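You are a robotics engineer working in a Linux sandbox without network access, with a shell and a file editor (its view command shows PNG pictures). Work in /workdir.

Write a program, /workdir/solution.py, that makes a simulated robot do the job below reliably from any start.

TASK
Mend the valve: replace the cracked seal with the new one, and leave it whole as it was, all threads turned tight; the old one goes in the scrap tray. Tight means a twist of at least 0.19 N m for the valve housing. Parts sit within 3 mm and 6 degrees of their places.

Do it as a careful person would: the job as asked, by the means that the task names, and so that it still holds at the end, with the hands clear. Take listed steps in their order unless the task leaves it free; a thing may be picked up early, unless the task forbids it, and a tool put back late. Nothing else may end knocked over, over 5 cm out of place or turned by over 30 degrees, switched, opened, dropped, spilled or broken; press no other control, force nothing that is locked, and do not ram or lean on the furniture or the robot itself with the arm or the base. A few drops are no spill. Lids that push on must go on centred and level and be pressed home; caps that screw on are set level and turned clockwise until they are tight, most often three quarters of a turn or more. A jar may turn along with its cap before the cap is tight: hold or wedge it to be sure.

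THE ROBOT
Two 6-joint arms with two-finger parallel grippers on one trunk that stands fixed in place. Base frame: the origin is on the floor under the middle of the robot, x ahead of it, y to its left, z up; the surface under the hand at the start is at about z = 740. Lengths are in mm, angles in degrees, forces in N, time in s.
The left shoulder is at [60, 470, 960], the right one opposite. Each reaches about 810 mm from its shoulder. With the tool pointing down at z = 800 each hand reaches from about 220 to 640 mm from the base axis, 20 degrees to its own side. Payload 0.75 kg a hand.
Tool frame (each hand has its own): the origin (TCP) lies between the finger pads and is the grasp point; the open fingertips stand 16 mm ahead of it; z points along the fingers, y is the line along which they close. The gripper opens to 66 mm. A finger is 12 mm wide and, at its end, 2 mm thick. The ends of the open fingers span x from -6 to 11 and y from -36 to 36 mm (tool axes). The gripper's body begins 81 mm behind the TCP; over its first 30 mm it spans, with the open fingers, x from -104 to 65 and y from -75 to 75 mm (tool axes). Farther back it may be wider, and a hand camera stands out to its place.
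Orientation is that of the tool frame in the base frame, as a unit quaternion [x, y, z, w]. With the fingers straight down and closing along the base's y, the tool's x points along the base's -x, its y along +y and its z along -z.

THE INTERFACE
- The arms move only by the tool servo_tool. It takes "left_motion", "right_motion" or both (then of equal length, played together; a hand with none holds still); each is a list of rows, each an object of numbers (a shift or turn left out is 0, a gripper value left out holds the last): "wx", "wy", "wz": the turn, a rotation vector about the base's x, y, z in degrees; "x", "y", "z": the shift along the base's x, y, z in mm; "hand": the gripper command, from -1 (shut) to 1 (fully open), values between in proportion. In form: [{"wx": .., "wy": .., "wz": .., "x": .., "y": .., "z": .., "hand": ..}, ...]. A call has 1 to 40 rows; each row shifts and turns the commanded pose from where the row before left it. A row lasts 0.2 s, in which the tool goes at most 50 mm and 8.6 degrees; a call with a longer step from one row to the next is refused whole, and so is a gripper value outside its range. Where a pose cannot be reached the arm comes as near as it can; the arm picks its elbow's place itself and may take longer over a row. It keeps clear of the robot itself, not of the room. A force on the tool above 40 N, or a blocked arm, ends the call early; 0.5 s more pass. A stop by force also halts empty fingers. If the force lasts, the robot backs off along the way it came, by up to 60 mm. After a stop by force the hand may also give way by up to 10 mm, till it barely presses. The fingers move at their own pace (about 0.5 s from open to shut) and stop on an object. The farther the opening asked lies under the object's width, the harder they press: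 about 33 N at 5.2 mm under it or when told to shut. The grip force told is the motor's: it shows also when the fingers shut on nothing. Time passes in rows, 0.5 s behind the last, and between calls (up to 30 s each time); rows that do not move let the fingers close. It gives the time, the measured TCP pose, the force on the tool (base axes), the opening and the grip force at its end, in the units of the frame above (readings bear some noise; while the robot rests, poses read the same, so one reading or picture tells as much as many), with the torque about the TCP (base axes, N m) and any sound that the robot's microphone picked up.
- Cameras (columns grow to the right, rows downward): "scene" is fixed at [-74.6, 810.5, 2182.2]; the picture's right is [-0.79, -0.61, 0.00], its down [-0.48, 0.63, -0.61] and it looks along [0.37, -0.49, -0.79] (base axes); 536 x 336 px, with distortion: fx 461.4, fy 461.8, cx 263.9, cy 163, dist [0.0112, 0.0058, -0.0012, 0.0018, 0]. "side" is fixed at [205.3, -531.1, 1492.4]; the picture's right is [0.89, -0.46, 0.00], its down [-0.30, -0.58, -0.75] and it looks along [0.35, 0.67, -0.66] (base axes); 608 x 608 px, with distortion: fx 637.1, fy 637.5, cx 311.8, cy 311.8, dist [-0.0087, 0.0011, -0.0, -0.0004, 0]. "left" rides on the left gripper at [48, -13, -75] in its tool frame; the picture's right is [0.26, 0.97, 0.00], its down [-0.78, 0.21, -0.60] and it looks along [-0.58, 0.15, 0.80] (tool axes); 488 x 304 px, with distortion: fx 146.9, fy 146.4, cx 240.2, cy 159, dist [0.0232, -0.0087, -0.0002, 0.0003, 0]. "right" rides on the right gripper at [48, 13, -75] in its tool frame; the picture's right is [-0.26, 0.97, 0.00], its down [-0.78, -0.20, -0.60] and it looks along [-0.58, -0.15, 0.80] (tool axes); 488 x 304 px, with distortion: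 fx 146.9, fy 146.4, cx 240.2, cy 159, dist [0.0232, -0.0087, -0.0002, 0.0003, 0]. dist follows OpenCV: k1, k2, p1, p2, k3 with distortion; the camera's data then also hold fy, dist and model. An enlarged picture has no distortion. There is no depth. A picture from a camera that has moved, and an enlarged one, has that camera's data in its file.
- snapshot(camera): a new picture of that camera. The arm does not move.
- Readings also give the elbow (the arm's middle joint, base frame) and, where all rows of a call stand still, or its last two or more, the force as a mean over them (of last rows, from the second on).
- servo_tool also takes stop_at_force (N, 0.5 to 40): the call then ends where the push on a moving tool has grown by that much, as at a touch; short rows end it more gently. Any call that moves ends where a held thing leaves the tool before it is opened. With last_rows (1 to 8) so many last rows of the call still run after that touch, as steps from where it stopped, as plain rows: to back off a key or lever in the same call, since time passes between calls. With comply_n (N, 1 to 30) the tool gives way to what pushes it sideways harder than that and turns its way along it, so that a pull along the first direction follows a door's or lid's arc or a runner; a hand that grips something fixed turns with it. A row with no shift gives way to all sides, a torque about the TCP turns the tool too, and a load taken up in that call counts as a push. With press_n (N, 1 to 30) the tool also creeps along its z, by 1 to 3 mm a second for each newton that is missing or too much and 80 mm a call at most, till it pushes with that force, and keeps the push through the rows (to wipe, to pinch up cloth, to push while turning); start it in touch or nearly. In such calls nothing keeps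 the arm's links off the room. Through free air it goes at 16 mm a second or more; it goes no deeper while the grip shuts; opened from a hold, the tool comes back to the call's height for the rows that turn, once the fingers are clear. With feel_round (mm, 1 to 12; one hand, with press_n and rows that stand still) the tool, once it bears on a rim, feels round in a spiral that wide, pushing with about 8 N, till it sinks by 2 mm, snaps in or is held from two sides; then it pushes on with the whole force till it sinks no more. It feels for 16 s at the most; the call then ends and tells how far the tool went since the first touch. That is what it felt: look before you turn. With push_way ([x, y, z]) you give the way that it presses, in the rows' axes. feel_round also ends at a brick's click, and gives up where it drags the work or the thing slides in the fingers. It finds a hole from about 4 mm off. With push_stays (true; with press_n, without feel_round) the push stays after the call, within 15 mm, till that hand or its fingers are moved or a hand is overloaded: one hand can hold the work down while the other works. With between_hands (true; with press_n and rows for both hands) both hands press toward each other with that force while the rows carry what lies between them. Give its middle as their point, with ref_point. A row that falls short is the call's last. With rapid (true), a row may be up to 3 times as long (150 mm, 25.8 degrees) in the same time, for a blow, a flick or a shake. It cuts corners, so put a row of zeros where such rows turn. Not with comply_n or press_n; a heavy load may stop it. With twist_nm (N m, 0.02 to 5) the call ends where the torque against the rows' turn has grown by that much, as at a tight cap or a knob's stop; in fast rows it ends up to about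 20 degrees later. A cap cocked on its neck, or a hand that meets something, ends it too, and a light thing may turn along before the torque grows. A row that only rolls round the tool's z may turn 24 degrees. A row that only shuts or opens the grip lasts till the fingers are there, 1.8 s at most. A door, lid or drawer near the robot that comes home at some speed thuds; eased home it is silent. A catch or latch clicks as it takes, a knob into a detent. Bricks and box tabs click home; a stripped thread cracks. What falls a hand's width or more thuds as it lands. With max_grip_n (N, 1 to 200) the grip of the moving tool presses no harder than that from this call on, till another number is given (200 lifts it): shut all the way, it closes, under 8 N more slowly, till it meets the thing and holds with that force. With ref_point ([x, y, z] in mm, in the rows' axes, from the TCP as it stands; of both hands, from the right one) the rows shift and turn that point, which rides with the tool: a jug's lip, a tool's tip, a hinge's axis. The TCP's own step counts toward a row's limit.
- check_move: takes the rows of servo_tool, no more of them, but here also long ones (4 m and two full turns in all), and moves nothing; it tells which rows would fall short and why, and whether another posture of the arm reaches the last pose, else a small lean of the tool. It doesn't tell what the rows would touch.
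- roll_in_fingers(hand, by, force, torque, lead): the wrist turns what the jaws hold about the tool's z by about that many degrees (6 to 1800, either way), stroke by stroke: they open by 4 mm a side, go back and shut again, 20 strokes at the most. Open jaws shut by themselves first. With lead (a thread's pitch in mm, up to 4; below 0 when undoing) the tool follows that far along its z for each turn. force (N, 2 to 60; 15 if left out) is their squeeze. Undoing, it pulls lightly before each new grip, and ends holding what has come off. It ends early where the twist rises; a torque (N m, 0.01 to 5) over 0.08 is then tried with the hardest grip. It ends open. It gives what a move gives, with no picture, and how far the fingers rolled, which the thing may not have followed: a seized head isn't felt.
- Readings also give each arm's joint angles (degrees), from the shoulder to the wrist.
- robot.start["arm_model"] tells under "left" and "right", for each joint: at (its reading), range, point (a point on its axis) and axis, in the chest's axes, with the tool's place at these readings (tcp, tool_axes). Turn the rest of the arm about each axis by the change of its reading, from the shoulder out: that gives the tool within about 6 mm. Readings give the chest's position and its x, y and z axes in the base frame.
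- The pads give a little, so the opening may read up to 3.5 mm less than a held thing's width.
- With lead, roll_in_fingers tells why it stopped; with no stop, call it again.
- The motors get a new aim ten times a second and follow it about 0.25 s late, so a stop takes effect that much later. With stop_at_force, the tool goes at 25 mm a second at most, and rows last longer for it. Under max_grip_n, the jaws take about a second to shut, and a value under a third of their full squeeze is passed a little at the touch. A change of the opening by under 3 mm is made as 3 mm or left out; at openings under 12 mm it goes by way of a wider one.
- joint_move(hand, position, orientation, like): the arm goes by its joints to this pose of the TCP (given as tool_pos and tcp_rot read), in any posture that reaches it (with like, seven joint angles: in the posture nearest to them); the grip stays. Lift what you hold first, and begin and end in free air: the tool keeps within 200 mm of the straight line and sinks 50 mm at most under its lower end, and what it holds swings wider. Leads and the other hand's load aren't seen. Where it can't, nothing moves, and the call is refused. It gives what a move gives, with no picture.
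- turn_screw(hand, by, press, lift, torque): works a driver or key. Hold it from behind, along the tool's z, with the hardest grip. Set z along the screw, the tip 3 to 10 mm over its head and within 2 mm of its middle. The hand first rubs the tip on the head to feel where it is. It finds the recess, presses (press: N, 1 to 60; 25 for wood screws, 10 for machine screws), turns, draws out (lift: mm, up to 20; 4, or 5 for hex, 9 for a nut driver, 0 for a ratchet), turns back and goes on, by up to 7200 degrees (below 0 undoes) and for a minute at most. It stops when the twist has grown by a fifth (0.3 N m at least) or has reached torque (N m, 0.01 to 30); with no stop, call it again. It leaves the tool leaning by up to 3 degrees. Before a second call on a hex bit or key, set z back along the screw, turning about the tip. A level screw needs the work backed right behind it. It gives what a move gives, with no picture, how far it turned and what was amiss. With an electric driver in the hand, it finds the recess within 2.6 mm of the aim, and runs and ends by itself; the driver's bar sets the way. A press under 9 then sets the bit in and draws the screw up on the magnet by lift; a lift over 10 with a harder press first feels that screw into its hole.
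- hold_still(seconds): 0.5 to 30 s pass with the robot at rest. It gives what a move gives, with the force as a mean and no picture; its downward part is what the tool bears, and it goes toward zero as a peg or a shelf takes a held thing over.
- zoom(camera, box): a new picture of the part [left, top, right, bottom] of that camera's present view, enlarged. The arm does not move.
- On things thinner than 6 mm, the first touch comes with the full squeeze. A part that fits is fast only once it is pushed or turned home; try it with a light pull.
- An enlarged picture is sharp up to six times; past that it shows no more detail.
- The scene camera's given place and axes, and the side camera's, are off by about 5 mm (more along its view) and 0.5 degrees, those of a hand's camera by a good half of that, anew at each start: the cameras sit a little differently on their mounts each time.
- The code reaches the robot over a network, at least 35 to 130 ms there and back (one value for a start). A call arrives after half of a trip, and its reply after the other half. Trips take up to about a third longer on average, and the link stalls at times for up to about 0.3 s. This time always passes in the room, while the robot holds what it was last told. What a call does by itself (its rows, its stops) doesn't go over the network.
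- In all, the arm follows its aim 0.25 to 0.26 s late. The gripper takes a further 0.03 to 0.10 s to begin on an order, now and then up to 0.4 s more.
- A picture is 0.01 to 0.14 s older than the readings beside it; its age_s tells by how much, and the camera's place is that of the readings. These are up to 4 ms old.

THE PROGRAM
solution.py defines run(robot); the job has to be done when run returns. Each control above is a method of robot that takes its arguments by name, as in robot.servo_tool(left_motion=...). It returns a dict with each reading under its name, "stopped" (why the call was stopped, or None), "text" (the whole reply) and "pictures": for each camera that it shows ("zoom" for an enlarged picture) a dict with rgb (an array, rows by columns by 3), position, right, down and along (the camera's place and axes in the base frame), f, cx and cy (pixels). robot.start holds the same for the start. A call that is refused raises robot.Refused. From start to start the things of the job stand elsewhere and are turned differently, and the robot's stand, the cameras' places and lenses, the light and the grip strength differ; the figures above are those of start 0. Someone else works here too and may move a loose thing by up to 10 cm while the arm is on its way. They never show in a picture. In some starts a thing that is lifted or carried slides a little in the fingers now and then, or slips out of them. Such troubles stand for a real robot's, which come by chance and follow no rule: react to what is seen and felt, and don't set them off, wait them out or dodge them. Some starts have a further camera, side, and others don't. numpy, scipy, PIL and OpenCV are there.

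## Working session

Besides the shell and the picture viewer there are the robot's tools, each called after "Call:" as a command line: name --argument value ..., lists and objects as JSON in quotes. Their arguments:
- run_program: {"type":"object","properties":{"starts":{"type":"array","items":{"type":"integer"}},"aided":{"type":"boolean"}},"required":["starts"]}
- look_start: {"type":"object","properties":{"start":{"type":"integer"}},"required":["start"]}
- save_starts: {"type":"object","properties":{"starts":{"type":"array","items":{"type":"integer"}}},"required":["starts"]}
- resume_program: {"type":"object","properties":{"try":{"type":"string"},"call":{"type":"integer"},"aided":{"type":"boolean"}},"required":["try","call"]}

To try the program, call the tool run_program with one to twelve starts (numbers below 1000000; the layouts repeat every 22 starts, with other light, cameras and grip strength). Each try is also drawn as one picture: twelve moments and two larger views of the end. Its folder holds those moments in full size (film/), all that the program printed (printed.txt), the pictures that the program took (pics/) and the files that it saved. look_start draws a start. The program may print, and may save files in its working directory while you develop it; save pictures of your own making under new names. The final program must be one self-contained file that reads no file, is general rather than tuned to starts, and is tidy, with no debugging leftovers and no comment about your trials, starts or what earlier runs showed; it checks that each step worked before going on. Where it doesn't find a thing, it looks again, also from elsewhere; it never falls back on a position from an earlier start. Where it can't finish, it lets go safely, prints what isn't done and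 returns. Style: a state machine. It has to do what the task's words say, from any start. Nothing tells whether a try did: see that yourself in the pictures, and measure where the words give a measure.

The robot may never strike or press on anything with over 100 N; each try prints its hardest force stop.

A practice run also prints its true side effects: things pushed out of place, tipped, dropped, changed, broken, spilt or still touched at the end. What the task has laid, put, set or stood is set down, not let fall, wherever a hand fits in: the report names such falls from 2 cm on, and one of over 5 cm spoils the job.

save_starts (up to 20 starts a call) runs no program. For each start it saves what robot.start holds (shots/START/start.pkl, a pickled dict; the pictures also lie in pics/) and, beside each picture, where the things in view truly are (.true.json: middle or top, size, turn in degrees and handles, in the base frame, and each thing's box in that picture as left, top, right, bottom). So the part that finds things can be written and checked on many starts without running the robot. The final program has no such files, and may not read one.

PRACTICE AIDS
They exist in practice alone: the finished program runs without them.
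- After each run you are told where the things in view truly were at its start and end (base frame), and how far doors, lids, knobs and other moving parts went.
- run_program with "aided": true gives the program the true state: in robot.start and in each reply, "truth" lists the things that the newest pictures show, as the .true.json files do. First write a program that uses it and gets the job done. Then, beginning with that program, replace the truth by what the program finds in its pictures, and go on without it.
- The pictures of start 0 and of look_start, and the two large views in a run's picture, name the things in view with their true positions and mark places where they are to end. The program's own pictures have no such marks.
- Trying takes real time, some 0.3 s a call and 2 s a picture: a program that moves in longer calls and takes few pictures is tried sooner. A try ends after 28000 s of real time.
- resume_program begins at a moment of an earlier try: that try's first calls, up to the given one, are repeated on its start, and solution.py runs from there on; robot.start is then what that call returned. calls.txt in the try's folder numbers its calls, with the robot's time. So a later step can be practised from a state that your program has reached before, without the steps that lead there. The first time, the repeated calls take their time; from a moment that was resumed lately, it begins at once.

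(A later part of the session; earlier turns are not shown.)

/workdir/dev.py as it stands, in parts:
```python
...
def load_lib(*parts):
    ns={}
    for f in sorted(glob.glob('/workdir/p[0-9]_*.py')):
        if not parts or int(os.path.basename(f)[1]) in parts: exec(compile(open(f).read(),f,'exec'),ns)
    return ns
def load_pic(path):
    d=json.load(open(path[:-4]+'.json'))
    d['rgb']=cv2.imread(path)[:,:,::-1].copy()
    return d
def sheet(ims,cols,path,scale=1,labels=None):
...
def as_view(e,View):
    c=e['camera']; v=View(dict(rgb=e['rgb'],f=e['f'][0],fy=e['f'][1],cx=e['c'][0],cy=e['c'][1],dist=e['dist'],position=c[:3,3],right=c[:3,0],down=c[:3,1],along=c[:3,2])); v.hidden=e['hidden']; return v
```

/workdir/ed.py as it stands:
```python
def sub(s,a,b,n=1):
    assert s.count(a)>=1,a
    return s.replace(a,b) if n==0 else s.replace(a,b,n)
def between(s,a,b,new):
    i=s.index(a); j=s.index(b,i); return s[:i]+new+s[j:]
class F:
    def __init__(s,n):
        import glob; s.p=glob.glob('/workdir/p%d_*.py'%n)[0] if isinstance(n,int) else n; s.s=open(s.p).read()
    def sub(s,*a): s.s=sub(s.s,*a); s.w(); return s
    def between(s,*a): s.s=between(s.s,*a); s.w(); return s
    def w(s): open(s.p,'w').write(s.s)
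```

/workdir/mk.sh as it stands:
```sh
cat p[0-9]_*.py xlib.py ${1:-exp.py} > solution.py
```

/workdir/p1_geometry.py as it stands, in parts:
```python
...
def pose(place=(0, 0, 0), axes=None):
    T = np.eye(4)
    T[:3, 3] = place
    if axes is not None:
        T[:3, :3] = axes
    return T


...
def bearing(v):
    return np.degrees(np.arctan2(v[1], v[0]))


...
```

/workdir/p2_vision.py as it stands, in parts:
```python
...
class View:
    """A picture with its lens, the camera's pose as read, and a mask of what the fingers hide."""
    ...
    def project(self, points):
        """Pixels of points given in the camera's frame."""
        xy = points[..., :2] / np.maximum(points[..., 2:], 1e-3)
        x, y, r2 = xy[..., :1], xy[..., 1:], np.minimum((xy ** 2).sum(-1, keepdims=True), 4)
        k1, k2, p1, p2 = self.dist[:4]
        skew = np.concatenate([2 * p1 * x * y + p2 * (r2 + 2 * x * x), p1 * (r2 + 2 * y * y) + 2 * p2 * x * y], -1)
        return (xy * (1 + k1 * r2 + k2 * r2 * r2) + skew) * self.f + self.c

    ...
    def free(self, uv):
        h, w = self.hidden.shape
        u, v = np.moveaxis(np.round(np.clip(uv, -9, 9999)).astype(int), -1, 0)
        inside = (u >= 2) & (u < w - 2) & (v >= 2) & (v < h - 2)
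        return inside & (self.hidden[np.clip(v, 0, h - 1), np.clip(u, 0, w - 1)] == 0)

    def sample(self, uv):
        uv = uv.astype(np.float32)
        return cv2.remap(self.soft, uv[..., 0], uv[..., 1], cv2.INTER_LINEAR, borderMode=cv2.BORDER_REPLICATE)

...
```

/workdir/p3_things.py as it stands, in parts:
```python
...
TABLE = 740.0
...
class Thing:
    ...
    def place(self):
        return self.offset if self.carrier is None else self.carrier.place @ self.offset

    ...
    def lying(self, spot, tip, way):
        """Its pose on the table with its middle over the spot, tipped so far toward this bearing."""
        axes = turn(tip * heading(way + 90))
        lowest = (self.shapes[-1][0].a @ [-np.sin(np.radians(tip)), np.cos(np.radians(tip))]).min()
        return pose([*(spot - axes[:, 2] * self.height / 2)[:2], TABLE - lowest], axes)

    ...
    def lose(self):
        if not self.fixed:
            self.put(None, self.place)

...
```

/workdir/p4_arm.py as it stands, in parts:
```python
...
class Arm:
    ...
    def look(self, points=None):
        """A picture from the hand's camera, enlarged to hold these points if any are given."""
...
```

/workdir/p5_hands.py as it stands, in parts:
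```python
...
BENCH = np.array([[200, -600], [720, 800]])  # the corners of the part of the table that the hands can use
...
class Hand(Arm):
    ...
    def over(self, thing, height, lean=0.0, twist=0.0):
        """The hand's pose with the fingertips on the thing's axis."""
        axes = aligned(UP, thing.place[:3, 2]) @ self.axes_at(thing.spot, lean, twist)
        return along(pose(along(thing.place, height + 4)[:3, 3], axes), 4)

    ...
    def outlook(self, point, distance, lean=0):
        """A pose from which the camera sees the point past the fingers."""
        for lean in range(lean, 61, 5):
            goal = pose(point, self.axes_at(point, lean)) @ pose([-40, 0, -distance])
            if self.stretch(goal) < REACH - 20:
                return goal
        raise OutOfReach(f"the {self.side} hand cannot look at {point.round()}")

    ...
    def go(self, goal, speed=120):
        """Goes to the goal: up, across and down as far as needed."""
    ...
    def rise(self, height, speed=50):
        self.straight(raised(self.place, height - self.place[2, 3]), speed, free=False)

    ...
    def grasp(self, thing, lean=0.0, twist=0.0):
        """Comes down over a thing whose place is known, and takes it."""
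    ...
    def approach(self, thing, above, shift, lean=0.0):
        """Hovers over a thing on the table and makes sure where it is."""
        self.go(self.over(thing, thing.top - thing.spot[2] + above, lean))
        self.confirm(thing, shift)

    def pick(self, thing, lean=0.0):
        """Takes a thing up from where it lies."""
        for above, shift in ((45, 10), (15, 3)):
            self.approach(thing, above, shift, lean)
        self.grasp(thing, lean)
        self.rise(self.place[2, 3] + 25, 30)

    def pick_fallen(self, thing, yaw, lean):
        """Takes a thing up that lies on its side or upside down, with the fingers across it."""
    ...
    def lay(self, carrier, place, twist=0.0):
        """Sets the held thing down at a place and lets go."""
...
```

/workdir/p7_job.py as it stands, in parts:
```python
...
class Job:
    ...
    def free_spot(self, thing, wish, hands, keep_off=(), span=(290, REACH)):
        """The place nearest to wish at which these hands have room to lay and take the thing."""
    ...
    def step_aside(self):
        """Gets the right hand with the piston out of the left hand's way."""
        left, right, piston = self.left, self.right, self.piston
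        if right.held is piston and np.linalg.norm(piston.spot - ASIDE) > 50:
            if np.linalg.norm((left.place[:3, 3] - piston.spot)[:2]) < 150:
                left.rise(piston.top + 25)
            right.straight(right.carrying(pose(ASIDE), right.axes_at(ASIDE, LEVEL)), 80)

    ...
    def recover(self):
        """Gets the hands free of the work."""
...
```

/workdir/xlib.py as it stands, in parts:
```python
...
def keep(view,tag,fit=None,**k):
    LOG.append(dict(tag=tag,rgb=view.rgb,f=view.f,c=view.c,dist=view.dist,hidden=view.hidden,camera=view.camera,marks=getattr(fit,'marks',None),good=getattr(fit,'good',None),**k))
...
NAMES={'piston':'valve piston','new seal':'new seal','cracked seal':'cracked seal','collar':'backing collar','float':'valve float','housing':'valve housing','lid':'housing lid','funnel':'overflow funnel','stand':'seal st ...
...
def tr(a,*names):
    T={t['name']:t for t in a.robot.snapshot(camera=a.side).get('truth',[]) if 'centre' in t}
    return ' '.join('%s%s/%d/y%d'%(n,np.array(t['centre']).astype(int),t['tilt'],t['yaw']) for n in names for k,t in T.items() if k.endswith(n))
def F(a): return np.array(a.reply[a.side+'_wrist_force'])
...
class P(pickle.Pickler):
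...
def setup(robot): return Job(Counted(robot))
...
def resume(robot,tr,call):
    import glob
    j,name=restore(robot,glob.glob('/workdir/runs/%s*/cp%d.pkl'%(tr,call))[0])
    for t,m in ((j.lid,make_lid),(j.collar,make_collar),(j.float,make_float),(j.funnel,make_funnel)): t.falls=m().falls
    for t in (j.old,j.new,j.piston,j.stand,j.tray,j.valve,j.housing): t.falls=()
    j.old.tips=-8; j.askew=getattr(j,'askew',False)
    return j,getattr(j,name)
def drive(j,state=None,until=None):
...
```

```bash
cd /workdir && grep "^==" runs/088_start67/full.txt | head -24 | tr '\n' ';'; cat >> xlib.py <<'E'
def upset(j,part,tips):
    hand=j.left; home=part.place; spot=part.spot.copy()
    rooms=[(o.spot,o.radius+160) for o in j.table.riders if o is not part]
    spot=j.free_spot(part,j.parking,[hand],rooms,(340,440))[:3,3]
    hand.pick(part); hand.lay(j.table,pose(spot))
    yaw=bearing(spot-hand.shoulder)+90; last=0
    for tip in tips:
        if last==0:
            hand.approach(part,30,4); hand.go(hand.over(part,part.height+25,45,90)); hand.grasp(part,45,90); hand.rise(hand.place[2,3]+30)
        else: hand.pick_fallen(part,yaw,45)
        hand.lay(j.table,part.lying(spot,tip,yaw),90); last=tip
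        print('>> upset',tr(hand,NAMES[part.name]))
    return home
E
cat > exp.py <<'E'
def test(robot):
    j,s=resume(robot,'088_start67',CALL)
    j.step_aside()
    for part,tips in ((j.collar,(112,180)),(j.float,(90,)),(j.lid,(90,180))):
        try: home=upset(j,part,tips)
        except Trouble as e: print('>>',e); j.recover(); continue
        part.lose()
        drive(j,None,'start_seal'); print('>> after',tr(j.left,NAMES[part.name]))
E
```

```text
== find_valve call 0 t 0.0;== find_rest call 15 t 57.6;== pull_funnel call 26 t 97.3;== park call 39 t 122.5;== lift_stack call 48 t 143.1;== hand_over call 69 t 180.1;== strip call 84 t 216.1;== park call 92 t 235.5;== strip call 102 t 262.6;== park call 113 t 298.0;== strip call 123 t 324.0;== park call 133 t 357.9;== strip call 143 t 386.5;== strip call 162 t 428.4;== pass_old_seal call 193 t 468.2;== start_seal call 203 t 494.8;== thread_collar call 249 t 570.1;== thread_float call 306 t 664.3;== take_stack call 337 t 736.5;== lower_stack call 350 t 764.5;== press_seal call 362 t 790.0;== fit_lid call 396 t 830.1;== press_lid call 459 t 920.7;== fit_funnel call 475 t 943.2;
```

```bash
cd /workdir && sed -i 's/CALL/203/' exp.py && python3 - <<'E'
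from ed import *
F('xlib.py').sub("hand.go(hand.over(part,part.height+25,45,90)); hand.grasp(part,45,90)","hand.go(hand.over(part,part.height+25,tip/2,90)); hand.grasp(part,tip/2,90)").sub("hand.pick_fallen(part,yaw,45)","hand.pick_fallen(part,yaw,(tip-last)/2)")
E
sh mk.sh
```

```text
(no output)
```

Call:
resume_program --try "088_start67" --call 203 --aided true

```text
start 67: the program ran to its end; ended at 1389 s after 376 calls; force stops 0; side effects: none; picture: runs/093_start67/film.png
truly, at the start (base frame, mm): valve piston middle [520.0, 310.0, 822.0], turned -90.0 degrees; new seal middle [532.0, 38.0, 762.0], turned -80.0 degrees; backing collar middle [520.0, 310.0, 799.0], turned -90.0 degrees; valve housing middle [520.0, 310.0, 804.0], turned -90.0 degrees; housing lid middle [520.0, 310.0, 845.0], turned -90.0 degrees; overflow funnel middle [520.0, 310.0, 884.0], turned -90.0 degrees; cracked seal middle [520.0, 310.0, 789.0], turned -90.0 degrees; scrap top [520.0, -180.0, 744.0], turned -90.0 degrees; scrap tray middle [520.0, -180.0, 752.0], turned -90.0 degrees
truly, at the end (base frame, mm): valve piston middle [303.0, 651.0, 793.0], turned -39.0 degrees; new seal middle [532.0, 38.0, 762.0], turned -80.0 degrees; backing collar middle [300.0, 191.0, 748.0], turned -144.0 degrees; valve float middle [327.0, 422.0, 752.0], turned -78.0 degrees; valve housing middle [520.0, 310.0, 804.0], turned -90.0 degrees; housing lid middle [303.0, 701.0, 749.0], turned 143.0 degrees; overflow funnel middle [425.0, 573.0, 759.0], turned -56.0 degrees; cracked seal middle [333.0, 1.0, 742.0], turned -164.0 degrees; scrap top [520.0, -180.0, 744.0], turned -90.0 degrees; scrap tray middle [520.0, -180.0, 752.0], turned -90.0 degrees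; seal stand middle [532.0, 38.0, 753.0], turned -80.0 degrees
>> the left hand stopped: out of reach
>> upset valve float[337 419 764]/90/y-10
>> after valve float[327 422 752]/0/y-78
>> upset housing lid[301 701 769]/90/y-137
>> upset housing lid[303 701 749]/180/y143
TROUBLE find_lost call 376 the lid is not found []
TROUBLE find_lost call 396 the lid is not found []
TROUBLE find_lost call 416 the lid is not found []
TROUBLE find_lost call 440 the lid is not found []
TROUBLE find_lost call 462 the lid is not found []
TROUBLE find_lost call 482 the lid is not found []
TROUBLE find_lost call 506 the lid is not found []
TROUBLE find_lost call 526 the lid is not found []
TROUBLE find_lost call 552 the lid is not found []
== give_up
END Trouble('the lid is not found')
```

```bash
cd /workdir && awk '/upset housing lid\[303/{f=1} f' runs/093_start67/full.txt | head -30 | cut -c1-200
```

```text
>> upset housing lid[303 701 749]/180/y143
== find_lost call 357 t 861.8
   #30 fallen lid False 0 0 0 0 0 0 0 0 0 0 0 0 0 0 err [ 239.8 -422.3   -0. ] tilt 0.0/180
   #31 l lid 0.00 n0 [ 232.1 -422.7  -18.  -163.4  -75.4] err [ 239.8 -422.3    0. ] tilt 0.0/180
   #32 fallen lid False 0 0 0 0 0 0 0 0 0 0 0 0 0 0 err [ 127. -417.  -10.] tilt 0.5/180
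   #33 l lid 0.06 n7 [ 142.9 -421.8   -8.7 -163.4  -75.4] err [ 150.8 -421.3    9.3] tilt 1.6/180
TROUBLE find_lost call 376 the lid is not found []
== recover call 376 t 911.5
== find_lost call 379 t 915.5
   #34 fallen lid False 0 0 0 0 0 0 0 0 0 0 0 0 0 0 err [ 114.5 -167.4    7.4] tilt 0.1/180
   #35 l lid 0.07 n6 [ 106.5 -166.6  -11.2 -163.3  -75.4] err [ 114.1 -166.2    6.8] tilt 0.2/180
TROUBLE find_lost call 396 the lid is not found []
== recover call 396 t 950.6
== find_lost call 399 t 954.6
   #36 fallen lid False 0 0 0 0 0 0 0 0 0 0 0 0 0 0 err [ 112.1 -167.8    7.1] tilt 0.3/180
   #37 l lid 0.07 n7 [ 104.3 -167.8  -11.2  162.9   75.2] err [ 112.  -167.3    6.8] tilt 0.6/180
TROUBLE find_lost call 416 the lid is not found []
== recover call 416 t 990.5
== find_lost call 419 t 994.6
   #38 fallen lid False 0 0 0 0 0 0 0 0 0 0 0 0 0 0 err [ 112.  -167.5    6.6] tilt 0.2/180
   #39 l lid 0.07 n7 [ 104.1 -165.8  -12.4  163.3   75.4] err [ 111.8 -165.3    5.6] tilt 0.1/180
   #40 fallen lid False 0 0 0 0 0 0 0 0 0 0 0 0 0 0 err [ 241.6 -422.8    0. ] tilt 0.0/180
   #41 l lid 0.00 n0 [ 233.9 -423.2  -18.  -163.4  -75.4] err [ 241.6 -422.8   -0. ] tilt 0.0/180
   #42 fallen lid False 0 0 0 0 0 0 0 0 0 0 0 0 0 0 err [ 125.4 -414.1   -8.6] tilt 0.3/180
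   #43 l lid 0.05 n7 [ 118.9 -410.5  -27.7  163.3   75.4] err [ 126.8 -410.    -9.7] tilt 1.1/180
TROUBLE find_lost call 440 the lid is not found []
== recover call 440 t 1057.8
== find_lost call 443 t 1061.8
   #44 fallen lid False 0 0 0 0 0 0 0 0 0 0 0 0 0 0 err [ 241.2 -421.7    0. ] tilt 0.0/180
   #45 l lid 0.00 n0 [ 233.5 -422.1  -18.  -163.4  -75.4] err [ 241.2 -421.7   -0. ] tilt 0.0/180
```

```bash
cd /workdir && ls runs/093_start67/pics | sed -n 1,200p | tr '\n' ' ' | cut -c1-3000; cat dev.py | head -40
```

```text
238_zoom.json 238_zoom.png 243_zoom.json 243_zoom.png 245_zoom.json 245_zoom.png 255_zoom.json 255_zoom.png 262_zoom.json 262_zoom.png 270_zoom.json 270_zoom.png 272_zoom.json 272_zoom.png 279_zoom.json 279_zoom.png 287_zoom.json 287_zoom.png 294_zoom.json 294_zoom.png 301_left.json 301_left.png 303_left.json 303_left.png 304_zoom.json 304_zoom.png 306_zoom.json 306_zoom.png 307_zoom.json 307_zoom.png 309_zoom.json 309_zoom.png 310_zoom.json 310_zoom.png 320_zoom.json 320_zoom.png 327_zoom.json 327_zoom.png 331_zoom.json 331_zoom.png 338_zoom.json 338_zoom.png 346_left.json 346_left.png 347_zoom.json 347_zoom.png 348_zoom.json 348_zoom.png 349_left.json 349_left.png 351_zoom.json 351_zoom.png 353_zoom.json 353_zoom.png 361_zoom.json 361_zoom.png 368_zoom.json 368_zoom.png 375_zoom.json 375_zoom.png 382_left.json 382_left.png 384_zoom.json 384_zoom.png 385_zoom.json 385_zoom.png 388_zoom.json 388_zoom.png 389_zoom.json 389_zoom.png 396_zoom.json 396_zoom.png 403_left.json 403_left.png 405_left.json 405_left.png 407_left.json 407_left.png 409_left.json 409_left.png 411_left.json 411_left.png 412_zoom.json 412_zoom.png 413_zoom.json 413_zoom.png 415_left.json 415_left.png 417_left.json 417_left.png 419_left.json 419_left.png 420_zoom.json 420_zoom.png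 421_zoom.json 421_zoom.png 428_left.json 428_left.png 430_left.json 430_left.png 432_left.json 432_left.png 433_zoom.json 433_zoom.png 434_zoom.json 434_zoom.png 436_left.json 436_left.png 438_left.json 438_left.png 440_left.json 440_left.png 442_left.json 442_left.png 449_left.json 449_left.png 451_left.json 451_left.png 452_zoom.json 452_zoom.png 453_zoom.json 453_zoom.png 455_left.json 455_left.png 457_left.json 457_left.png 459_left.json 459_left.png 461_left.json 461_left.png 463_left.json 463_left.png 469_left.json 469_left.png 471_left.json 471_left.png 472_zoom.json 472_zoom.png 473_zoom.json 473_zoom.png 476_left.json 476_left.png 478_left.json 478_left.png 479_zoom.json 479_zoom.png 480_zoom.json 480_zoom.png 482_left.json 482_left.png 484_left.json 484_left.png 486_left.json 486_left.png 487_zoom.json 487_zoom.png 488_zoom.json 488_zoom.png 495_left.json 495_left.png 497_left.json 497_left.png 499_left.json 499_left.png 501_left.json 501_left.png 502_zoom.json 502_zoom.png 503_zoom.json 503_zoom.png 505_left.json 505_left.png 507_left.json 507_left.png 509_left.json 509_left.png 510_zoom.json 510_zoom.png 511_zoom.json 511_zoom.png 517_left.json 517_left.png 519_left.json 519_left.png 521_left.json 521_left.png 524_left.json 524_left.png 525_zoom.json 525_zoom.png 526_zoom.json 526_zoom.png 528_left.json 528_left.png 530_left.json 530_left.png 532_left.json 532_left.png 538_left.json 538_left.png 
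import numpy as np, cv2, json, pickle, glob, sys, os, time
np.set_printoptions(precision=2,suppress=True,linewidth=200)
def load_lib(*parts):
    ns={}
    for f in sorted(glob.glob('/workdir/p[0-9]_*.py')):
        if not parts or int(os.path.basename(f)[1]) in parts: exec(compile(open(f).read(),f,'exec'),ns)
    return ns
def load_pic(path):
    d=json.load(open(path[:-4]+'.json'))
    d['rgb']=cv2.imread(path)[:,:,::-1].copy()
    return d
def sheet(ims,cols,path,scale=1,labels=None):
    h=max(i.shape[0] for i in ims);w=max(i.shape[1] for i in ims)
    out=np.zeros(((len(ims)+cols-1)//cols*h,cols*w,3),np.uint8)
    for k,i in enumerate(ims):
        i=np.ascontiguousarray(i)
        if labels: i=i.copy(); cv2.putText(i,str(labels[k]),(4,16),0,0.55,(255,255,0),1,cv2.LINE_AA)
        out[k//cols*h:k//cols*h+i.shape[0],k%cols*w:k%cols*w+i.shape[1]]=i
    if scale!=1: out=cv2.resize(out,None,fx=scale,fy=scale,interpolation=cv2.INTER_AREA if scale<1 else cv2.INTER_CUBIC)
    cv2.imwrite(path,out[:,:,::-1])
def draw(view,fits,scale=2):
    im=cv2.resize(view.rgb,None,fx=scale,fy=scale,interpolation=cv2.INTER_CUBIC)
    if view.hidden.any():
        cs,_=cv2.findContours(cv2.resize(view.hidden,None,fx=scale,fy=scale,interpolation=cv2.INTER_NEAREST),cv2.RETR_LIST,cv2.CHAIN_APPROX_NONE); cv2.drawContours(im,cs,-1,(0,200,200),1)
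    for f in fits if isinstance(fits,list) else [fits]:
        if f is None or not hasattr(f,'marks'): continue
        for u,g in zip(f.marks,f.good):
            cv2.circle(im,tuple(int(v) for v in ((u+.5)*scale-.5)*16),14,(255,0,255) if g else (255,255,0),-1,cv2.LINE_AA,4)
    return im
def logged(run):
    return pickle.load(open(sorted(glob.glob('/workdir/runs/'+run+'*'))[-1]+'/log.pkl','rb'))
def as_view(e,View):
    c=e['camera']; v=View(dict(rgb=e['rgb'],f=e['f'][0],fy=e['f'][1],cx=e['c'][0],cy=e['c'][1],dist=e['dist'],position=c[:3,3],right=c[:3,0],down=c[:3,1],along=c[:3,2])); v.hidden=e['hidden']; return v
```

```bash
cd /workdir && python3 - <<'E'
from dev import *
ns=load_lib(1,2); View=ns['View']
ims=[];lab=[]
for n in (382,403,405,407,409,415):
    p=load_pic('runs/093_start67/pics/%d_left.png'%n); v=View(p)
    hsv=cv2.cvtColor(v.soft,cv2.COLOR_RGB2HSV); hsv[...,0]=(hsv[...,0]+60)%360-60; hsv[...,2]/=np.percentile(hsv[...,2],60)
    m=cv2.inRange(hsv,*ns['TINTS']['grey'])
    im=p['rgb'].copy(); ims.append(im); lab.append(n)
    uv=v.project(ns['apply'](ns['inv'](v.read),[[303,701,755]]))[0]; print(n,uv,np.array(p['position']))
    if n==382:
        u,w=uv.astype(int); print((hsv[w-12:w+13:3,u-18:u+19:3,1]*100).astype(int)); print((hsv[w-12:w+13:3,u-18:u+19:3,2]*100).astype(int))
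sheet(ims,3,'pics/a.png',1,lab)
E
```

```text
382 [225.97 144.85] [282.4 727.4 915.3]
[[ 9  7  3  9  8  8 10 10 11  8  6  3  2]
 [ 5  6 11 12 12 12 11 10  9  9  9  8  8]
 [ 2 10 12 12 12 12 10 10 10  9  9  9  9]
 [ 3 11 12 12 11 11 11 10 10  9  9  9  9]
 [ 8 10 10  9 11 11 11 10 10  9  9  9  8]
 [ 6  9  9  8  9  9  9  8  8  8  8  8  8]
 [ 4  4  7  8  7  8  7  7  7  6  6  7  8]
 [12 10  3  2  5  7 10  9  9  9  8  7  6]
 [11 13 13 12  9  3  1  2  4  7  8 11 14]]
[[ 99  98  84  76  74  74  74  71  62  61  56  51  51]
 [ 96  94  94  93  91  89  85  85  87  85  81  73  70]
 [ 95  95  94  93  90  88  87  87  87  85  84  83  80]
 [ 97  95  94  92  90  88  88  87  86  87  86  87  84]
 [101 106 107 105 101  98  94  89  88  88  89  91  87]
 [104 106 105 104 102 104 105 106 108 107 103  96  87]
 [ 87 102 104 102 102  97  95  98 100  99  97  95  95]
 [ 83  80  82  99  99  70  30  36  47  48  64  85  92]
 [ 88  83  79  75  75  76  80  74  58  46  44  40  36]]
403 [228.08 141.9 ] [287.1 723.2 875.3]
405 [243.34  59.63] [ 250.2  623.2 1125.8]
407 [222.02  73.64] [ 206.9  619.7 1124.5]
409 [242.05  62.19] [ 251.7  626.  1121. ]
415 [279.57  16.93] [ 335.8  634.7 1119.8]
```

View /workdir/pics/a.png

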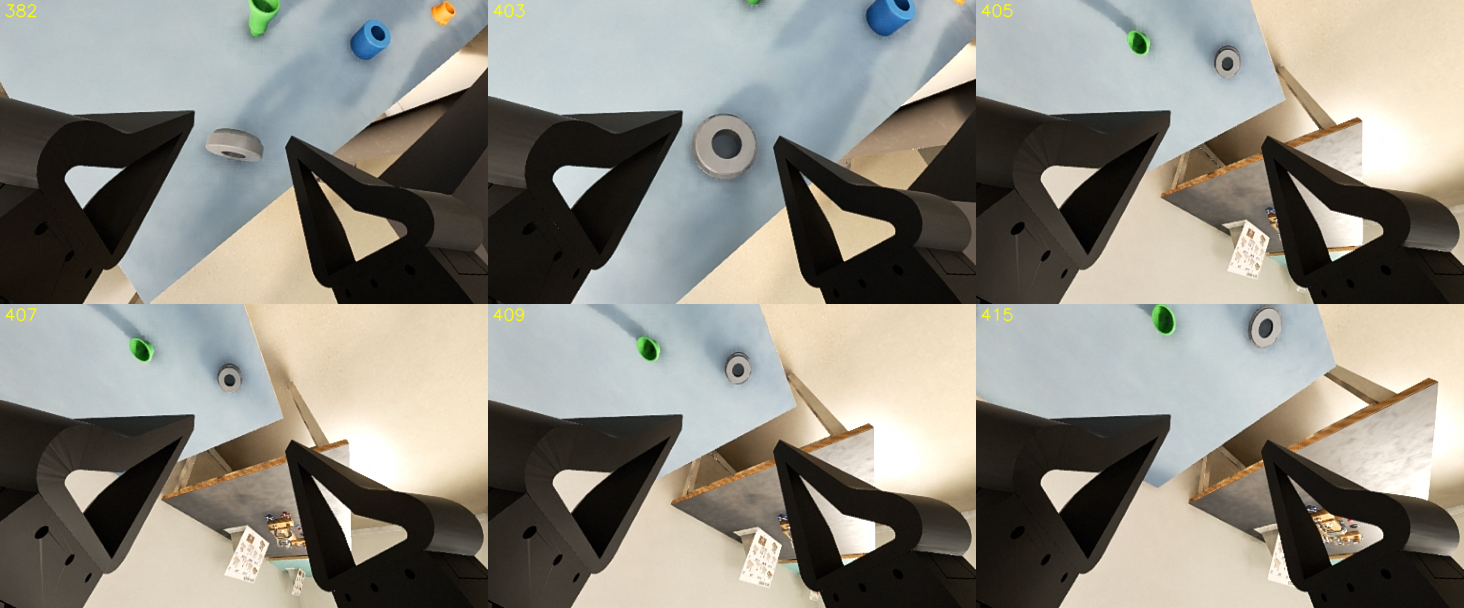

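```bash
cd /workdir && cat > an40.py <<'E'
from dev import *
ns=load_lib(1,2,3); View=ns['View']; ap=ns['apply']; hd=ns['heading']
R={'lid':(21,18),'float':(18,24),'collar':(15,16),'funnel':(18,38),'cracked seal':(21,4)}
out={k:[] for k in R}
for d in sorted(glob.glob('runs/08[2568]_start*')):
    L=pickle.load(open(d+'/log.pkl','rb')); done=set()
    for e in L:
        n=e['tag'][2:-5]
        if n in R and n not in done and e.get('guess') is not None and abs(e['guess'][2,3]-740)<0.5 and float(e['tag'][-4:])>0.6:
            v=as_view(e,View); r,z=R[n]
            def col(r,z):
                uv=v.project(ap(e['T'],[r*hd(a)+[0,0,z] for a in range(0,360,5)])); k=v.free(uv)
                return np.median(v.sample(uv[k][None])[0],0) if k.sum()>5 else None
            a,b=col(r,z),col(38,0)
            if a is None or b is None: continue
            out[n].append(np.r_[a,b]); done.add(n)
pickle.dump(out,open('cols.pkl','wb'))
def hsv(c): 
    h=cv2.cvtColor(c[None].astype(np.float32),cv2.COLOR_RGB2HSV)[0]; h[:,0]=(h[:,0]+60)%360-60; return h
for n,x in out.items():
    x=np.array(x); P=lambda h: np.percentile(h,[0,5,50,95,100],axis=0).T
    print(n,len(x)); print(' raw',P(hsv(x[:,:3]))[:2].ravel()); print(' table',P(hsv(x[:,3:])).ravel())
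    w=x[:,:3]/x[:,3:]*np.array([105,130,152])/152; print(' balanced',P(hsv(w)).ravel()); 
    if n=='lid': print(np.c_[np.log(x[:,0]/x[:,2]),np.log(x[:,3]/x[:,5])].T)
E
python3 an40.py
```

```text
lid 48
 raw [  5.71  26.54 117.21 209.01 214.64   0.     0.02   0.05   0.14   0.16]
 table [ 17.31 120.77 206.63 223.45 258.08   0.03   0.04   0.14   0.27   0.3   89.61 111.62 133.31 163.71 169.06]
 balanced [196.41 198.25 203.16 212.15 213.12   0.11   0.14   0.19   0.27   0.3    0.82   0.95   0.99   1.04   1.14]
[[-0.17  0.05 -0.06  0.06 -0.06 -0.08  0.01 -0.03  0.09 -0.16  0.09  0.15 -0.04  0.03  0.   -0.07 -0.12  0.01  0.02  0.04 -0.07 -0.09  0.01  0.05  0.11 -0.02 -0.04  0.09  0.04 -0.    0.08 -0.06
  -0.04  0.06 -0.04  0.09 -0.04  0.01  0.    0.15 -0.03  0.03  0.    0.04 -0.04 -0.11 -0.14 -0.03]
 [-0.34 -0.14 -0.19 -0.11 -0.13 -0.14 -0.18 -0.09 -0.11 -0.35 -0.03  0.07 -0.2  -0.18 -0.07 -0.24 -0.17 -0.05  0.01 -0.1  -0.28 -0.25 -0.16 -0.11 -0.04 -0.18 -0.18  0.06 -0.11 -0.11 -0.07 -0.26
  -0.25 -0.08 -0.15 -0.03 -0.23 -0.23 -0.14 -0.04 -0.29 -0.03 -0.2  -0.12 -0.22 -0.19 -0.36 -0.19]]
float 48
 raw [197.95 200.65 205.23 207.91 209.86   0.56   0.62   0.66   0.72   0.72]
 table [197.06 198.97 206.27 214.19 215.87   0.13   0.2    0.29   0.39   0.42 126.77 137.08 162.15 186.13 206.76]
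 balanced [201.07 201.79 205.68 208.57 209.3    0.62   0.64   0.67   0.7    0.72   1.16   1.16   1.23   1.42   1.48]
collar 48
 raw [27.93 30.12 33.47 37.12 42.74  0.84  0.84  0.89  0.93  0.94]
 table [173.38 192.93 203.07 208.99 212.94   0.05   0.11   0.22   0.29   0.35 122.99 131.08 158.62 204.69 218.17]
 balanced [28.91 31.25 34.77 40.38 51.27  0.79  0.83  0.88  0.91  0.93  0.87  1.07  1.23  1.48  1.54]
funnel 48
 raw [110.76 111.95 119.49 127.27 130.11   0.51   0.52   0.56   0.59   0.59]
 table [136.11 152.45 173.97 198.1  200.87   0.11   0.14   0.24   0.33   0.36 110.83 123.86 148.08 183.17 197.8 ]
 balanced [123.74 124.35 126.91 129.61 131.49   0.46   0.47   0.51   0.56   0.57   0.94   0.95   1.01   1.12   1.14]
cracked seal 47
 raw [23.75 27.45 32.72 42.78 52.86  0.03  0.09  0.23  0.32  0.36]
 table [191.39 195.06 205.11 211.09 214.28   0.09   0.12   0.22   0.3    0.35  93.54 116.98 135.22 160.34 166.53]
 balanced [30.64 35.18 39.68 47.13 51.86  0.04  0.08  0.13  0.17  0.18  0.37  0.38  0.39  0.41  0.46]
```

```bash
cd /workdir && cat > exp.py <<'E'
def test(robot):
    j=setup(robot); drive(j,None,'start_seal'); j.step_aside(); h=j.left
    where={t.name:t.place for t in j.table.riders}
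    for part,d in ((j.lid,[60,-70]),(j.lid,[-50,80]),(j.collar,[-60,-60]),(j.old,[70,50]),(j.float,[90,0])):
        p=np.r_[np.clip(part.spot[:2]+d,BENCH[0]+60,BENCH[1]-120),TABLE]
        try: h.go(h.outlook(p,300,10))
        except OutOfReach: continue
        keep(h.look(),'search',where=where)
E
sh mk.sh
```

```text
(no output)
```

Call:
run_program --starts '[76,77,78,79,80,81,82,83,84,85,86,87]' --aided true

```text
start 76: the program ran to its end; ended at 544 s after 211 calls; force stops 0; side effects: fv piston is still touched; picture: runs/094_start76/film.png
truly, at the start (base frame, mm): valve piston middle [470.0, 310.0, 822.0], turned -90.0 degrees; new seal middle [451.0, -19.0, 762.0], turned -58.0 degrees; backing collar middle [470.0, 310.0, 799.0], turned -90.0 degrees; valve housing middle [470.0, 310.0, 804.0], turned -90.0 degrees; housing lid middle [470.0, 310.0, 845.0], turned -90.0 degrees; overflow funnel middle [470.0, 310.0, 884.0], turned -90.0 degrees; cracked seal middle [470.0, 310.0, 789.0], turned -90.0 degrees; scrap top [470.0, -180.0, 744.0], turned -90.0 degrees; seal stand middle [451.0, -19.0, 753.0], turned -58.0 degrees; scrap tray middle [470.0, -180.0, 752.0], turned -90.0 degrees
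truly, at the end (base frame, mm): valve piston middle [505.0, -331.0, 990.0], turned -169.0 degrees; new seal middle [451.0, -19.0, 762.0], turned -58.0 degrees; backing collar middle [355.0, 500.0, 748.0], turned -89.0 degrees; valve float middle [449.0, 649.0, 752.0], turned -71.0 degrees; valve housing middle [470.0, 310.0, 804.0], turned -90.0 degrees; housing lid middle [347.0, 602.0, 749.0], turned -69.0 degrees; overflow funnel middle [428.0, 560.0, 759.0], turned -58.0 degrees; cracked seal middle [316.0, 1.0, 742.0], turned -166.0 degrees; scrap top [470.0, -180.0, 744.0], turned -90.0 degrees; scrap tray middle [470.0, -180.0, 752.0], turned -90.0 degrees; seal stand middle [451.0, -19.0, 753.0], turned -58.0 degrees
== start_seal call 200 t 510.8
END ok

start 77: the program ran to its end; ended at 562 s after 221 calls; force stops 0; side effects: fv piston is still touched; picture: runs/094_start77/film.png
truly, at the start (base frame, mm): valve piston middle [520.0, 310.0, 822.0], turned -90.0 degrees; new seal middle [523.0, 87.0, 762.0], turned -66.0 degrees; valve housing middle [520.0, 310.0, 804.0], turned -90.0 degrees; housing lid middle [520.0, 310.0, 845.0], turned -90.0 degrees; overflow funnel middle [520.0, 310.0, 884.0], turned -90.0 degrees; cracked seal middle [520.0, 310.0, 789.0], turned -90.0 degrees; scrap top [520.0, -180.0, 744.0], turned -90.0 degrees; scrap tray middle [520.0, -180.0, 752.0], turned -90.0 degrees
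truly, at the end (base frame, mm): valve piston middle [540.0, -332.0, 986.0], turned -167.0 degrees; new seal middle [523.0, 87.0, 762.0], turned -66.0 degrees; backing collar middle [395.0, 483.0, 748.0], turned -91.0 degrees; valve float middle [439.0, 655.0, 752.0], turned -67.0 degrees; valve housing middle [520.0, 310.0, 804.0], turned -90.0 degrees; housing lid middle [351.0, 602.0, 749.0], turned -69.0 degrees; overflow funnel middle [434.0, 563.0, 759.0], turned -55.0 degrees; cracked seal middle [355.0, -10.0, 742.0], turned -144.0 degrees; scrap top [520.0, -180.0, 744.0], turned -90.0 degrees; scrap tray middle [520.0, -180.0, 752.0], turned -90.0 degrees
== start_seal call 210 t 528.9
END ok

start 78: the program ran to its end; ended at 548 s after 217 calls; force stops 0; side effects: fv piston is still touched; picture: runs/094_start78/film.png
truly, at the start (base frame, mm): valve piston middle [520.0, 260.0, 822.0], turned -90.0 degrees; new seal middle [519.0, -57.0, 762.0], turned -79.0 degrees; valve housing middle [520.0, 260.0, 804.0], turned -90.0 degrees; housing lid middle [520.0, 260.0, 845.0], turned -90.0 degrees; overflow funnel middle [520.0, 260.0, 884.0], turned -90.0 degrees; scrap top [520.0, -230.0, 744.0], turned -90.0 degrees; seal stand middle [519.0, -57.0, 753.0], turned -79.0 degrees; scrap tray middle [520.0, -230.0, 752.0], turned -90.0 degrees
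truly, at the end (base frame, mm): valve piston middle [511.0, -330.0, 985.0], turned -160.0 degrees; new seal middle [519.0, -57.0, 762.0], turned -79.0 degrees; backing collar middle [385.0, 459.0, 748.0], turned -90.0 degrees; valve float middle [425.0, 631.0, 752.0], turned -65.0 degrees; valve housing middle [520.0, 260.0, 804.0], turned -90.0 degrees; housing lid middle [514.0, 530.0, 749.0], turned -80.0 degrees; overflow funnel middle [425.0, 541.0, 759.0], turned -56.0 degrees; cracked seal middle [325.0, -1.0, 742.0], turned -136.0 degrees; scrap top [520.0, -230.0, 744.0], turned -90.0 degrees; scrap tray middle [520.0, -230.0, 752.0], turned -90.0 degrees; seal stand middle [519.0, -57.0, 753.0], turned -79.0 degrees
== start_seal call 206 t 515.3
END ok

start 79: the program ran to its end; ended at 525 s after 212 calls; force stops 0; side effects: fv piston is still touched; picture: runs/094_start79/film.png
truly, at the start (base frame, mm): valve piston middle [470.0, 310.0, 822.0], turned -90.0 degrees; new seal middle [475.0, 83.0, 762.0], turned -67.0 degrees; backing collar middle [470.0, 310.0, 799.0], turned -90.0 degrees; valve housing middle [470.0, 310.0, 804.0], turned -90.0 degrees; housing lid middle [470.0, 310.0, 845.0], turned -90.0 degrees; overflow funnel middle [470.0, 310.0, 884.0], turned -90.0 degrees; cracked seal middle [470.0, 310.0, 789.0], turned -90.0 degrees; scrap top [470.0, -180.0, 744.0], turned -90.0 degrees; seal stand middle [475.0, 83.0, 753.0], turned -67.0 degrees; scrap tray middle [470.0, -180.0, 752.0], turned -90.0 degrees
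truly, at the end (base frame, mm): valve piston middle [515.0, -329.0, 982.0], turned -169.0 degrees; new seal middle [475.0, 83.0, 762.0], turned -67.0 degrees; backing collar middle [309.0, 663.0, 748.0], turned -57.0 degrees; valve float middle [400.0, 644.0, 752.0], turned -70.0 degrees; valve housing middle [470.0, 310.0, 804.0], turned -90.0 degrees; housing lid middle [358.0, 534.0, 749.0], turned -80.0 degrees; overflow funnel middle [441.0, 563.0, 759.0], turned -59.0 degrees; cracked seal middle [331.0, 1.0, 742.0], turned -146.0 degrees; scrap top [470.0, -180.0, 744.0], turned -90.0 degrees; scrap tray middle [470.0, -180.0, 752.0], turned -90.0 degrees
== start_seal call 201 t 493.4
END ok

start 80: the program ran to its end; ended at 544 s after 207 calls; force stops 0; side effects: fv piston is still touched; picture: runs/094_start80/film.png
truly, at the start (base frame, mm): valve piston middle [520.0, 260.0, 822.0], turned -90.0 degrees; new seal middle [463.0, 38.0, 762.0], turned -53.0 degrees; valve housing middle [520.0, 260.0, 804.0], turned -90.0 degrees; housing lid middle [520.0, 260.0, 845.0], turned -90.0 degrees; overflow funnel middle [520.0, 260.0, 884.0], turned -90.0 degrees; scrap top [520.0, -230.0, 744.0], turned -90.0 degrees; seal stand middle [463.0, 38.0, 753.0], turned -53.0 degrees; scrap tray middle [520.0, -230.0, 752.0], turned -90.0 degrees
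truly, at the end (base frame, mm): valve piston middle [520.0, -330.0, 987.0], turned -161.0 degrees; new seal middle [463.0, 38.0, 762.0], turned -53.0 degrees; backing collar middle [494.0, 602.0, 748.0], turned -58.0 degrees; valve float middle [416.0, 448.0, 752.0], turned -94.0 degrees; valve housing middle [520.0, 260.0, 804.0], turned -90.0 degrees; housing lid middle [504.0, 501.0, 749.0], turned -84.0 degrees; overflow funnel middle [423.0, 541.0, 759.0], turned -55.0 degrees; cracked seal middle [332.0, -3.0, 742.0], turned -158.0 degrees; scrap top [520.0, -230.0, 744.0], turned -90.0 degrees; scrap tray middle [520.0, -230.0, 752.0], turned -90.0 degrees; leaflet middle [727.0, 217.0, 873.0], turned -78.0 degrees; seal stand middle [463.0, 38.0, 753.0], turned -53.0 degrees
== start_seal call 196 t 513.0
END ok

start 81: the program ran to its end; ended at 534 s after 212 calls; force stops 0; side effects: fv piston is still touched; picture: runs/094_start81/film.png
truly, at the start (base frame, mm): valve piston middle [570.0, 310.0, 822.0], turned -90.0 degrees; new seal middle [603.0, 35.0, 762.0], turned -88.0 degrees; backing collar middle [570.0, 310.0, 799.0], turned -90.0 degrees; valve housing middle [570.0, 310.0, 804.0], turned -90.0 degrees; housing lid middle [570.0, 310.0, 845.0], turned -90.0 degrees; overflow funnel middle [570.0, 310.0, 884.0], turned -90.0 degrees; cracked seal middle [570.0, 310.0, 789.0], turned -90.0 degrees; scrap top [570.0, -180.0, 744.0], turned -90.0 degrees; seal stand middle [603.0, 35.0, 753.0], turned -88.0 degrees; scrap tray middle [570.0, -180.0, 752.0], turned -90.0 degrees
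truly, at the end (base frame, mm): valve piston middle [510.0, -328.0, 983.0], turned -171.0 degrees; new seal middle [603.0, 35.0, 762.0], turned -88.0 degrees; backing collar middle [334.0, 551.0, 748.0], turned -83.0 degrees; valve float middle [505.0, 599.0, 752.0], turned -80.0 degrees; valve housing middle [570.0, 310.0, 804.0], turned -90.0 degrees; housing lid middle [453.0, 509.0, 749.0], turned -90.0 degrees; overflow funnel middle [414.0, 591.0, 759.0], turned -54.0 degrees; cracked seal middle [315.0, 1.0, 742.0], turned -148.0 degrees; scrap top [570.0, -180.0, 744.0], turned -90.0 degrees; scrap tray middle [570.0, -180.0, 752.0], turned -90.0 degrees; seal stand middle [603.0, 35.0, 753.0], turned -88.0 degrees
== start_seal call 201 t 503.1
END ok

start 82: the program ran to its end; ended at 522 s after 208 calls; force stops 0; side effects: fv piston is still touched; picture: runs/094_start82/film.png
truly, at the start (base frame, mm): valve piston middle [520.0, 210.0, 822.0], turned -90.0 degrees; new seal middle [498.0, -105.0, 762.0], turned -60.0 degrees; backing collar middle [520.0, 210.0, 799.0], turned -90.0 degrees; valve housing middle [520.0, 210.0, 804.0], turned -90.0 degrees; housing lid middle [520.0, 210.0, 845.0], turned -90.0 degrees; overflow funnel middle [520.0, 210.0, 884.0], turned -90.0 degrees; cracked seal middle [520.0, 210.0, 789.0], turned -90.0 degrees; scrap top [520.0, -280.0, 744.0], turned -90.0 degrees; seal stand middle [498.0, -105.0, 753.0], turned -60.0 degrees
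truly, at the end (base frame, mm): valve piston middle [511.0, -330.0, 980.0], turned -153.0 degrees; new seal middle [498.0, -105.0, 762.0], turned -60.0 degrees; backing collar middle [485.0, 428.0, 748.0], turned -81.0 degrees; valve float middle [407.0, 590.0, 752.0], turned -63.0 degrees; valve housing middle [520.0, 210.0, 804.0], turned -90.0 degrees; housing lid middle [365.0, 470.0, 749.0], turned -81.0 degrees; overflow funnel middle [446.0, 509.0, 759.0], turned -58.0 degrees; cracked seal middle [323.0, 0.0, 742.0], turned -152.0 degrees; scrap top [520.0, -280.0, 744.0], turned -90.0 degrees; scrap tray middle [520.0, -280.0, 752.0], turned -90.0 degrees; seal stand middle [498.0, -105.0, 753.0], turned -60.0 degrees; leaflet middle [744.0, 4.0, 873.0], turned -98.0 degrees
== start_seal call 197 t 492.2
END ok

start 83: the program ran to its end; ended at 586 s after 220 calls; force stops 0; side effects: fv piston is still touched; picture: runs/094_start83/film.png
truly, at the start (base frame, mm): valve piston middle [520.0, 310.0, 822.0], turned -90.0 degrees; new seal middle [543.0, -11.0, 762.0], turned -106.0 degrees; valve housing middle [520.0, 310.0, 804.0], turned -90.0 degrees; housing lid middle [520.0, 310.0, 845.0], turned -90.0 degrees; overflow funnel middle [520.0, 310.0, 884.0], turned -90.0 degrees; scrap top [520.0, -180.0, 744.0], turned -90.0 degrees; scrap tray middle [520.0, -180.0, 752.0], turned -90.0 degrees
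truly, at the end (base frame, mm): valve piston middle [507.0, -330.0, 982.0], turned -172.0 degrees; new seal middle [543.0, -11.0, 762.0], turned -106.0 degrees; backing collar middle [355.0, 639.0, 748.0], turned -66.0 degrees; valve float middle [505.0, 549.0, 752.0], turned -85.0 degrees; valve housing middle [520.0, 310.0, 804.0], turned -90.0 degrees; housing lid middle [464.0, 649.0, 749.0], turned -70.0 degrees; overflow funnel middle [416.0, 572.0, 759.0], turned -55.0 degrees; cracked seal middle [326.0, -3.0, 742.0], turned -165.0 degrees; scrap top [520.0, -180.0, 744.0], turned -90.0 degrees; scrap tray middle [520.0, -180.0, 752.0], turned -90.0 degrees; seal stand middle [543.0, -11.0, 753.0], turned -106.0 degrees
== start_seal call 209 t 551.9
END ok

start 84: the program ran to its end; ended at 543 s after 215 calls; force stops 0; side effects: fv piston is still touched; picture: runs/094_start84/film.png
truly, at the start (base frame, mm): valve piston middle [520.0, 310.0, 822.0], turned -90.0 degrees; new seal middle [491.0, 124.0, 762.0], turned -97.0 degrees; valve housing middle [520.0, 310.0, 804.0], turned -90.0 degrees; housing lid middle [520.0, 310.0, 845.0], turned -90.0 degrees; overflow funnel middle [520.0, 310.0, 884.0], turned -90.0 degrees; cracked seal middle [520.0, 310.0, 789.0], turned -90.0 degrees; scrap top [520.0, -180.0, 744.0], turned -90.0 degrees; seal stand middle [491.0, 124.0, 753.0], turned -97.0 degrees; scrap tray middle [520.0, -180.0, 752.0], turned -90.0 degrees
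truly, at the end (base frame, mm): valve piston middle [508.0, -329.0, 982.0], turned -169.0 degrees; new seal middle [491.0, 124.0, 762.0], turned -97.0 degrees; backing collar middle [479.0, 638.0, 748.0], turned -74.0 degrees; valve float middle [399.0, 487.0, 752.0], turned -91.0 degrees; valve housing middle [520.0, 310.0, 804.0], turned -90.0 degrees; housing lid middle [489.0, 538.0, 749.0], turned -85.0 degrees; overflow funnel middle [408.0, 577.0, 759.0], turned -54.0 degrees; cracked seal middle [321.0, -3.0, 742.0], turned -145.0 degrees; scrap top [520.0, -180.0, 744.0], turned -90.0 degrees; scrap tray middle [520.0, -180.0, 752.0], turned -90.0 degrees; leaflet middle [748.0, 252.0, 873.0], turned -91.0 degrees
== start_seal call 204 t 512.9
END ok

start 85: the program ran to its end; ended at 540 s after 211 calls; force stops 0; side effects: fv piston is still touched; picture: runs/094_start85/film.png
truly, at the start (base frame, mm): valve piston middle [470.0, 260.0, 822.0], turned -90.0 degrees; new seal middle [485.0, 89.0, 762.0], turned -115.0 degrees; valve housing middle [470.0, 260.0, 804.0], turned -90.0 degrees; housing lid middle [470.0, 260.0, 845.0], turned -90.0 degrees; overflow funnel middle [470.0, 260.0, 884.0], turned -90.0 degrees; cracked seal middle [470.0, 260.0, 789.0], turned -90.0 degrees; scrap top [470.0, -230.0, 744.0], turned -90.0 degrees; seal stand middle [485.0, 89.0, 753.0], turned -115.0 degrees; scrap tray middle [470.0, -230.0, 752.0], turned -90.0 degrees
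truly, at the end (base frame, mm): valve piston middle [517.0, -324.0, 987.0], turned -156.0 degrees; new seal middle [485.0, 89.0, 762.0], turned -115.0 degrees; backing collar middle [472.0, 684.0, 748.0], turned -50.0 degrees; valve float middle [411.0, 606.0, 752.0], turned -64.0 degrees; valve housing middle [470.0, 260.0, 804.0], turned -90.0 degrees; housing lid middle [368.0, 486.0, 749.0], turned -82.0 degrees; overflow funnel middle [449.0, 524.0, 759.0], turned -57.0 degrees; cracked seal middle [329.0, 5.0, 742.0], turned -136.0 degrees; scrap top [470.0, -230.0, 744.0], turned -90.0 degrees; scrap tray middle [470.0, -230.0, 752.0], turned -90.0 degrees
== start_seal call 200 t 508.3
END ok

start 86: the program ran to its end; ended at 575 s after 223 calls; force stops 0; side effects: fv piston is still touched; picture: runs/094_start86/film.png
truly, at the start (base frame, mm): valve piston middle [470.0, 260.0, 822.0], turned -90.0 degrees; new seal middle [448.0, 4.0, 762.0], turned -60.0 degrees; backing collar middle [470.0, 260.0, 799.0], turned -90.0 degrees; valve housing middle [470.0, 260.0, 804.0], turned -90.0 degrees; housing lid middle [470.0, 260.0, 845.0], turned -90.0 degrees; overflow funnel middle [470.0, 260.0, 884.0], turned -90.0 degrees; cracked seal middle [470.0, 260.0, 789.0], turned -90.0 degrees; scrap top [470.0, -230.0, 744.0], turned -90.0 degrees; seal stand middle [448.0, 4.0, 753.0], turned -60.0 degrees; scrap tray middle [470.0, -230.0, 752.0], turned -90.0 degrees
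truly, at the end (base frame, mm): valve piston middle [527.0, -329.0, 989.0], turned -165.0 degrees; new seal middle [448.0, 4.0, 762.0], turned -60.0 degrees; backing collar middle [368.0, 446.0, 748.0], turned -96.0 degrees; valve float middle [440.0, 610.0, 752.0], turned -71.0 degrees; valve housing middle [470.0, 260.0, 804.0], turned -90.0 degrees; housing lid middle [354.0, 547.0, 749.0], turned -71.0 degrees; overflow funnel middle [436.0, 519.0, 759.0], turned -62.0 degrees; cracked seal middle [338.0, -5.0, 742.0], turned -143.0 degrees; scrap top [470.0, -230.0, 744.0], turned -90.0 degrees; scrap tray middle [470.0, -230.0, 752.0], turned -90.0 degrees; seal stand middle [448.0, 4.0, 753.0], turned -60.0 degrees; leaflet middle [726.0, 51.0, 873.0], turned -97.0 degrees
== start_seal call 212 t 542.5
END ok

start 87: the program ran to its end; ended at 556 s after 226 calls; force stops 0; side effects: fv piston is still touched; picture: runs/094_start87/film.png
truly, at the start (base frame, mm): valve piston middle [520.0, 210.0, 822.0], turned -90.0 degrees; new seal middle [424.0, -81.0, 762.0], turned -104.0 degrees; valve housing middle [520.0, 210.0, 804.0], turned -90.0 degrees; housing lid middle [520.0, 210.0, 845.0], turned -90.0 degrees; overflow funnel middle [520.0, 210.0, 884.0], turned -90.0 degrees; cracked seal middle [520.0, 210.0, 789.0], turned -90.0 degrees; scrap top [520.0, -280.0, 744.0], turned -90.0 degrees; seal stand middle [424.0, -81.0, 753.0], turned -104.0 degrees; scrap tray middle [520.0, -280.0, 752.0], turned -90.0 degrees; leaflet middle [716.0, -1.0, 873.0], turned -85.0 degrees
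truly, at the end (base frame, mm): valve piston middle [509.0, -329.0, 985.0], turned -161.0 degrees; new seal middle [424.0, -81.0, 762.0], turned -104.0 degrees; valve float middle [440.0, 597.0, 752.0], turned -72.0 degrees; valve housing middle [520.0, 210.0, 804.0], turned -90.0 degrees; housing lid middle [351.0, 548.0, 749.0], turned -70.0 degrees; overflow funnel middle [429.0, 507.0, 759.0], turned -60.0 degrees; cracked seal middle [318.0, -2.0, 742.0], turned -164.0 degrees; scrap top [520.0, -280.0, 744.0], turned -90.0 degrees; scrap tray middle [520.0, -280.0, 752.0], turned -90.0 degrees; seal stand middle [424.0, -81.0, 753.0], turned -104.0 degrees; leaflet middle [716.0, -1.0, 873.0], turned -85.0 degrees
== start_seal call 215 t 525.6
END ok
```

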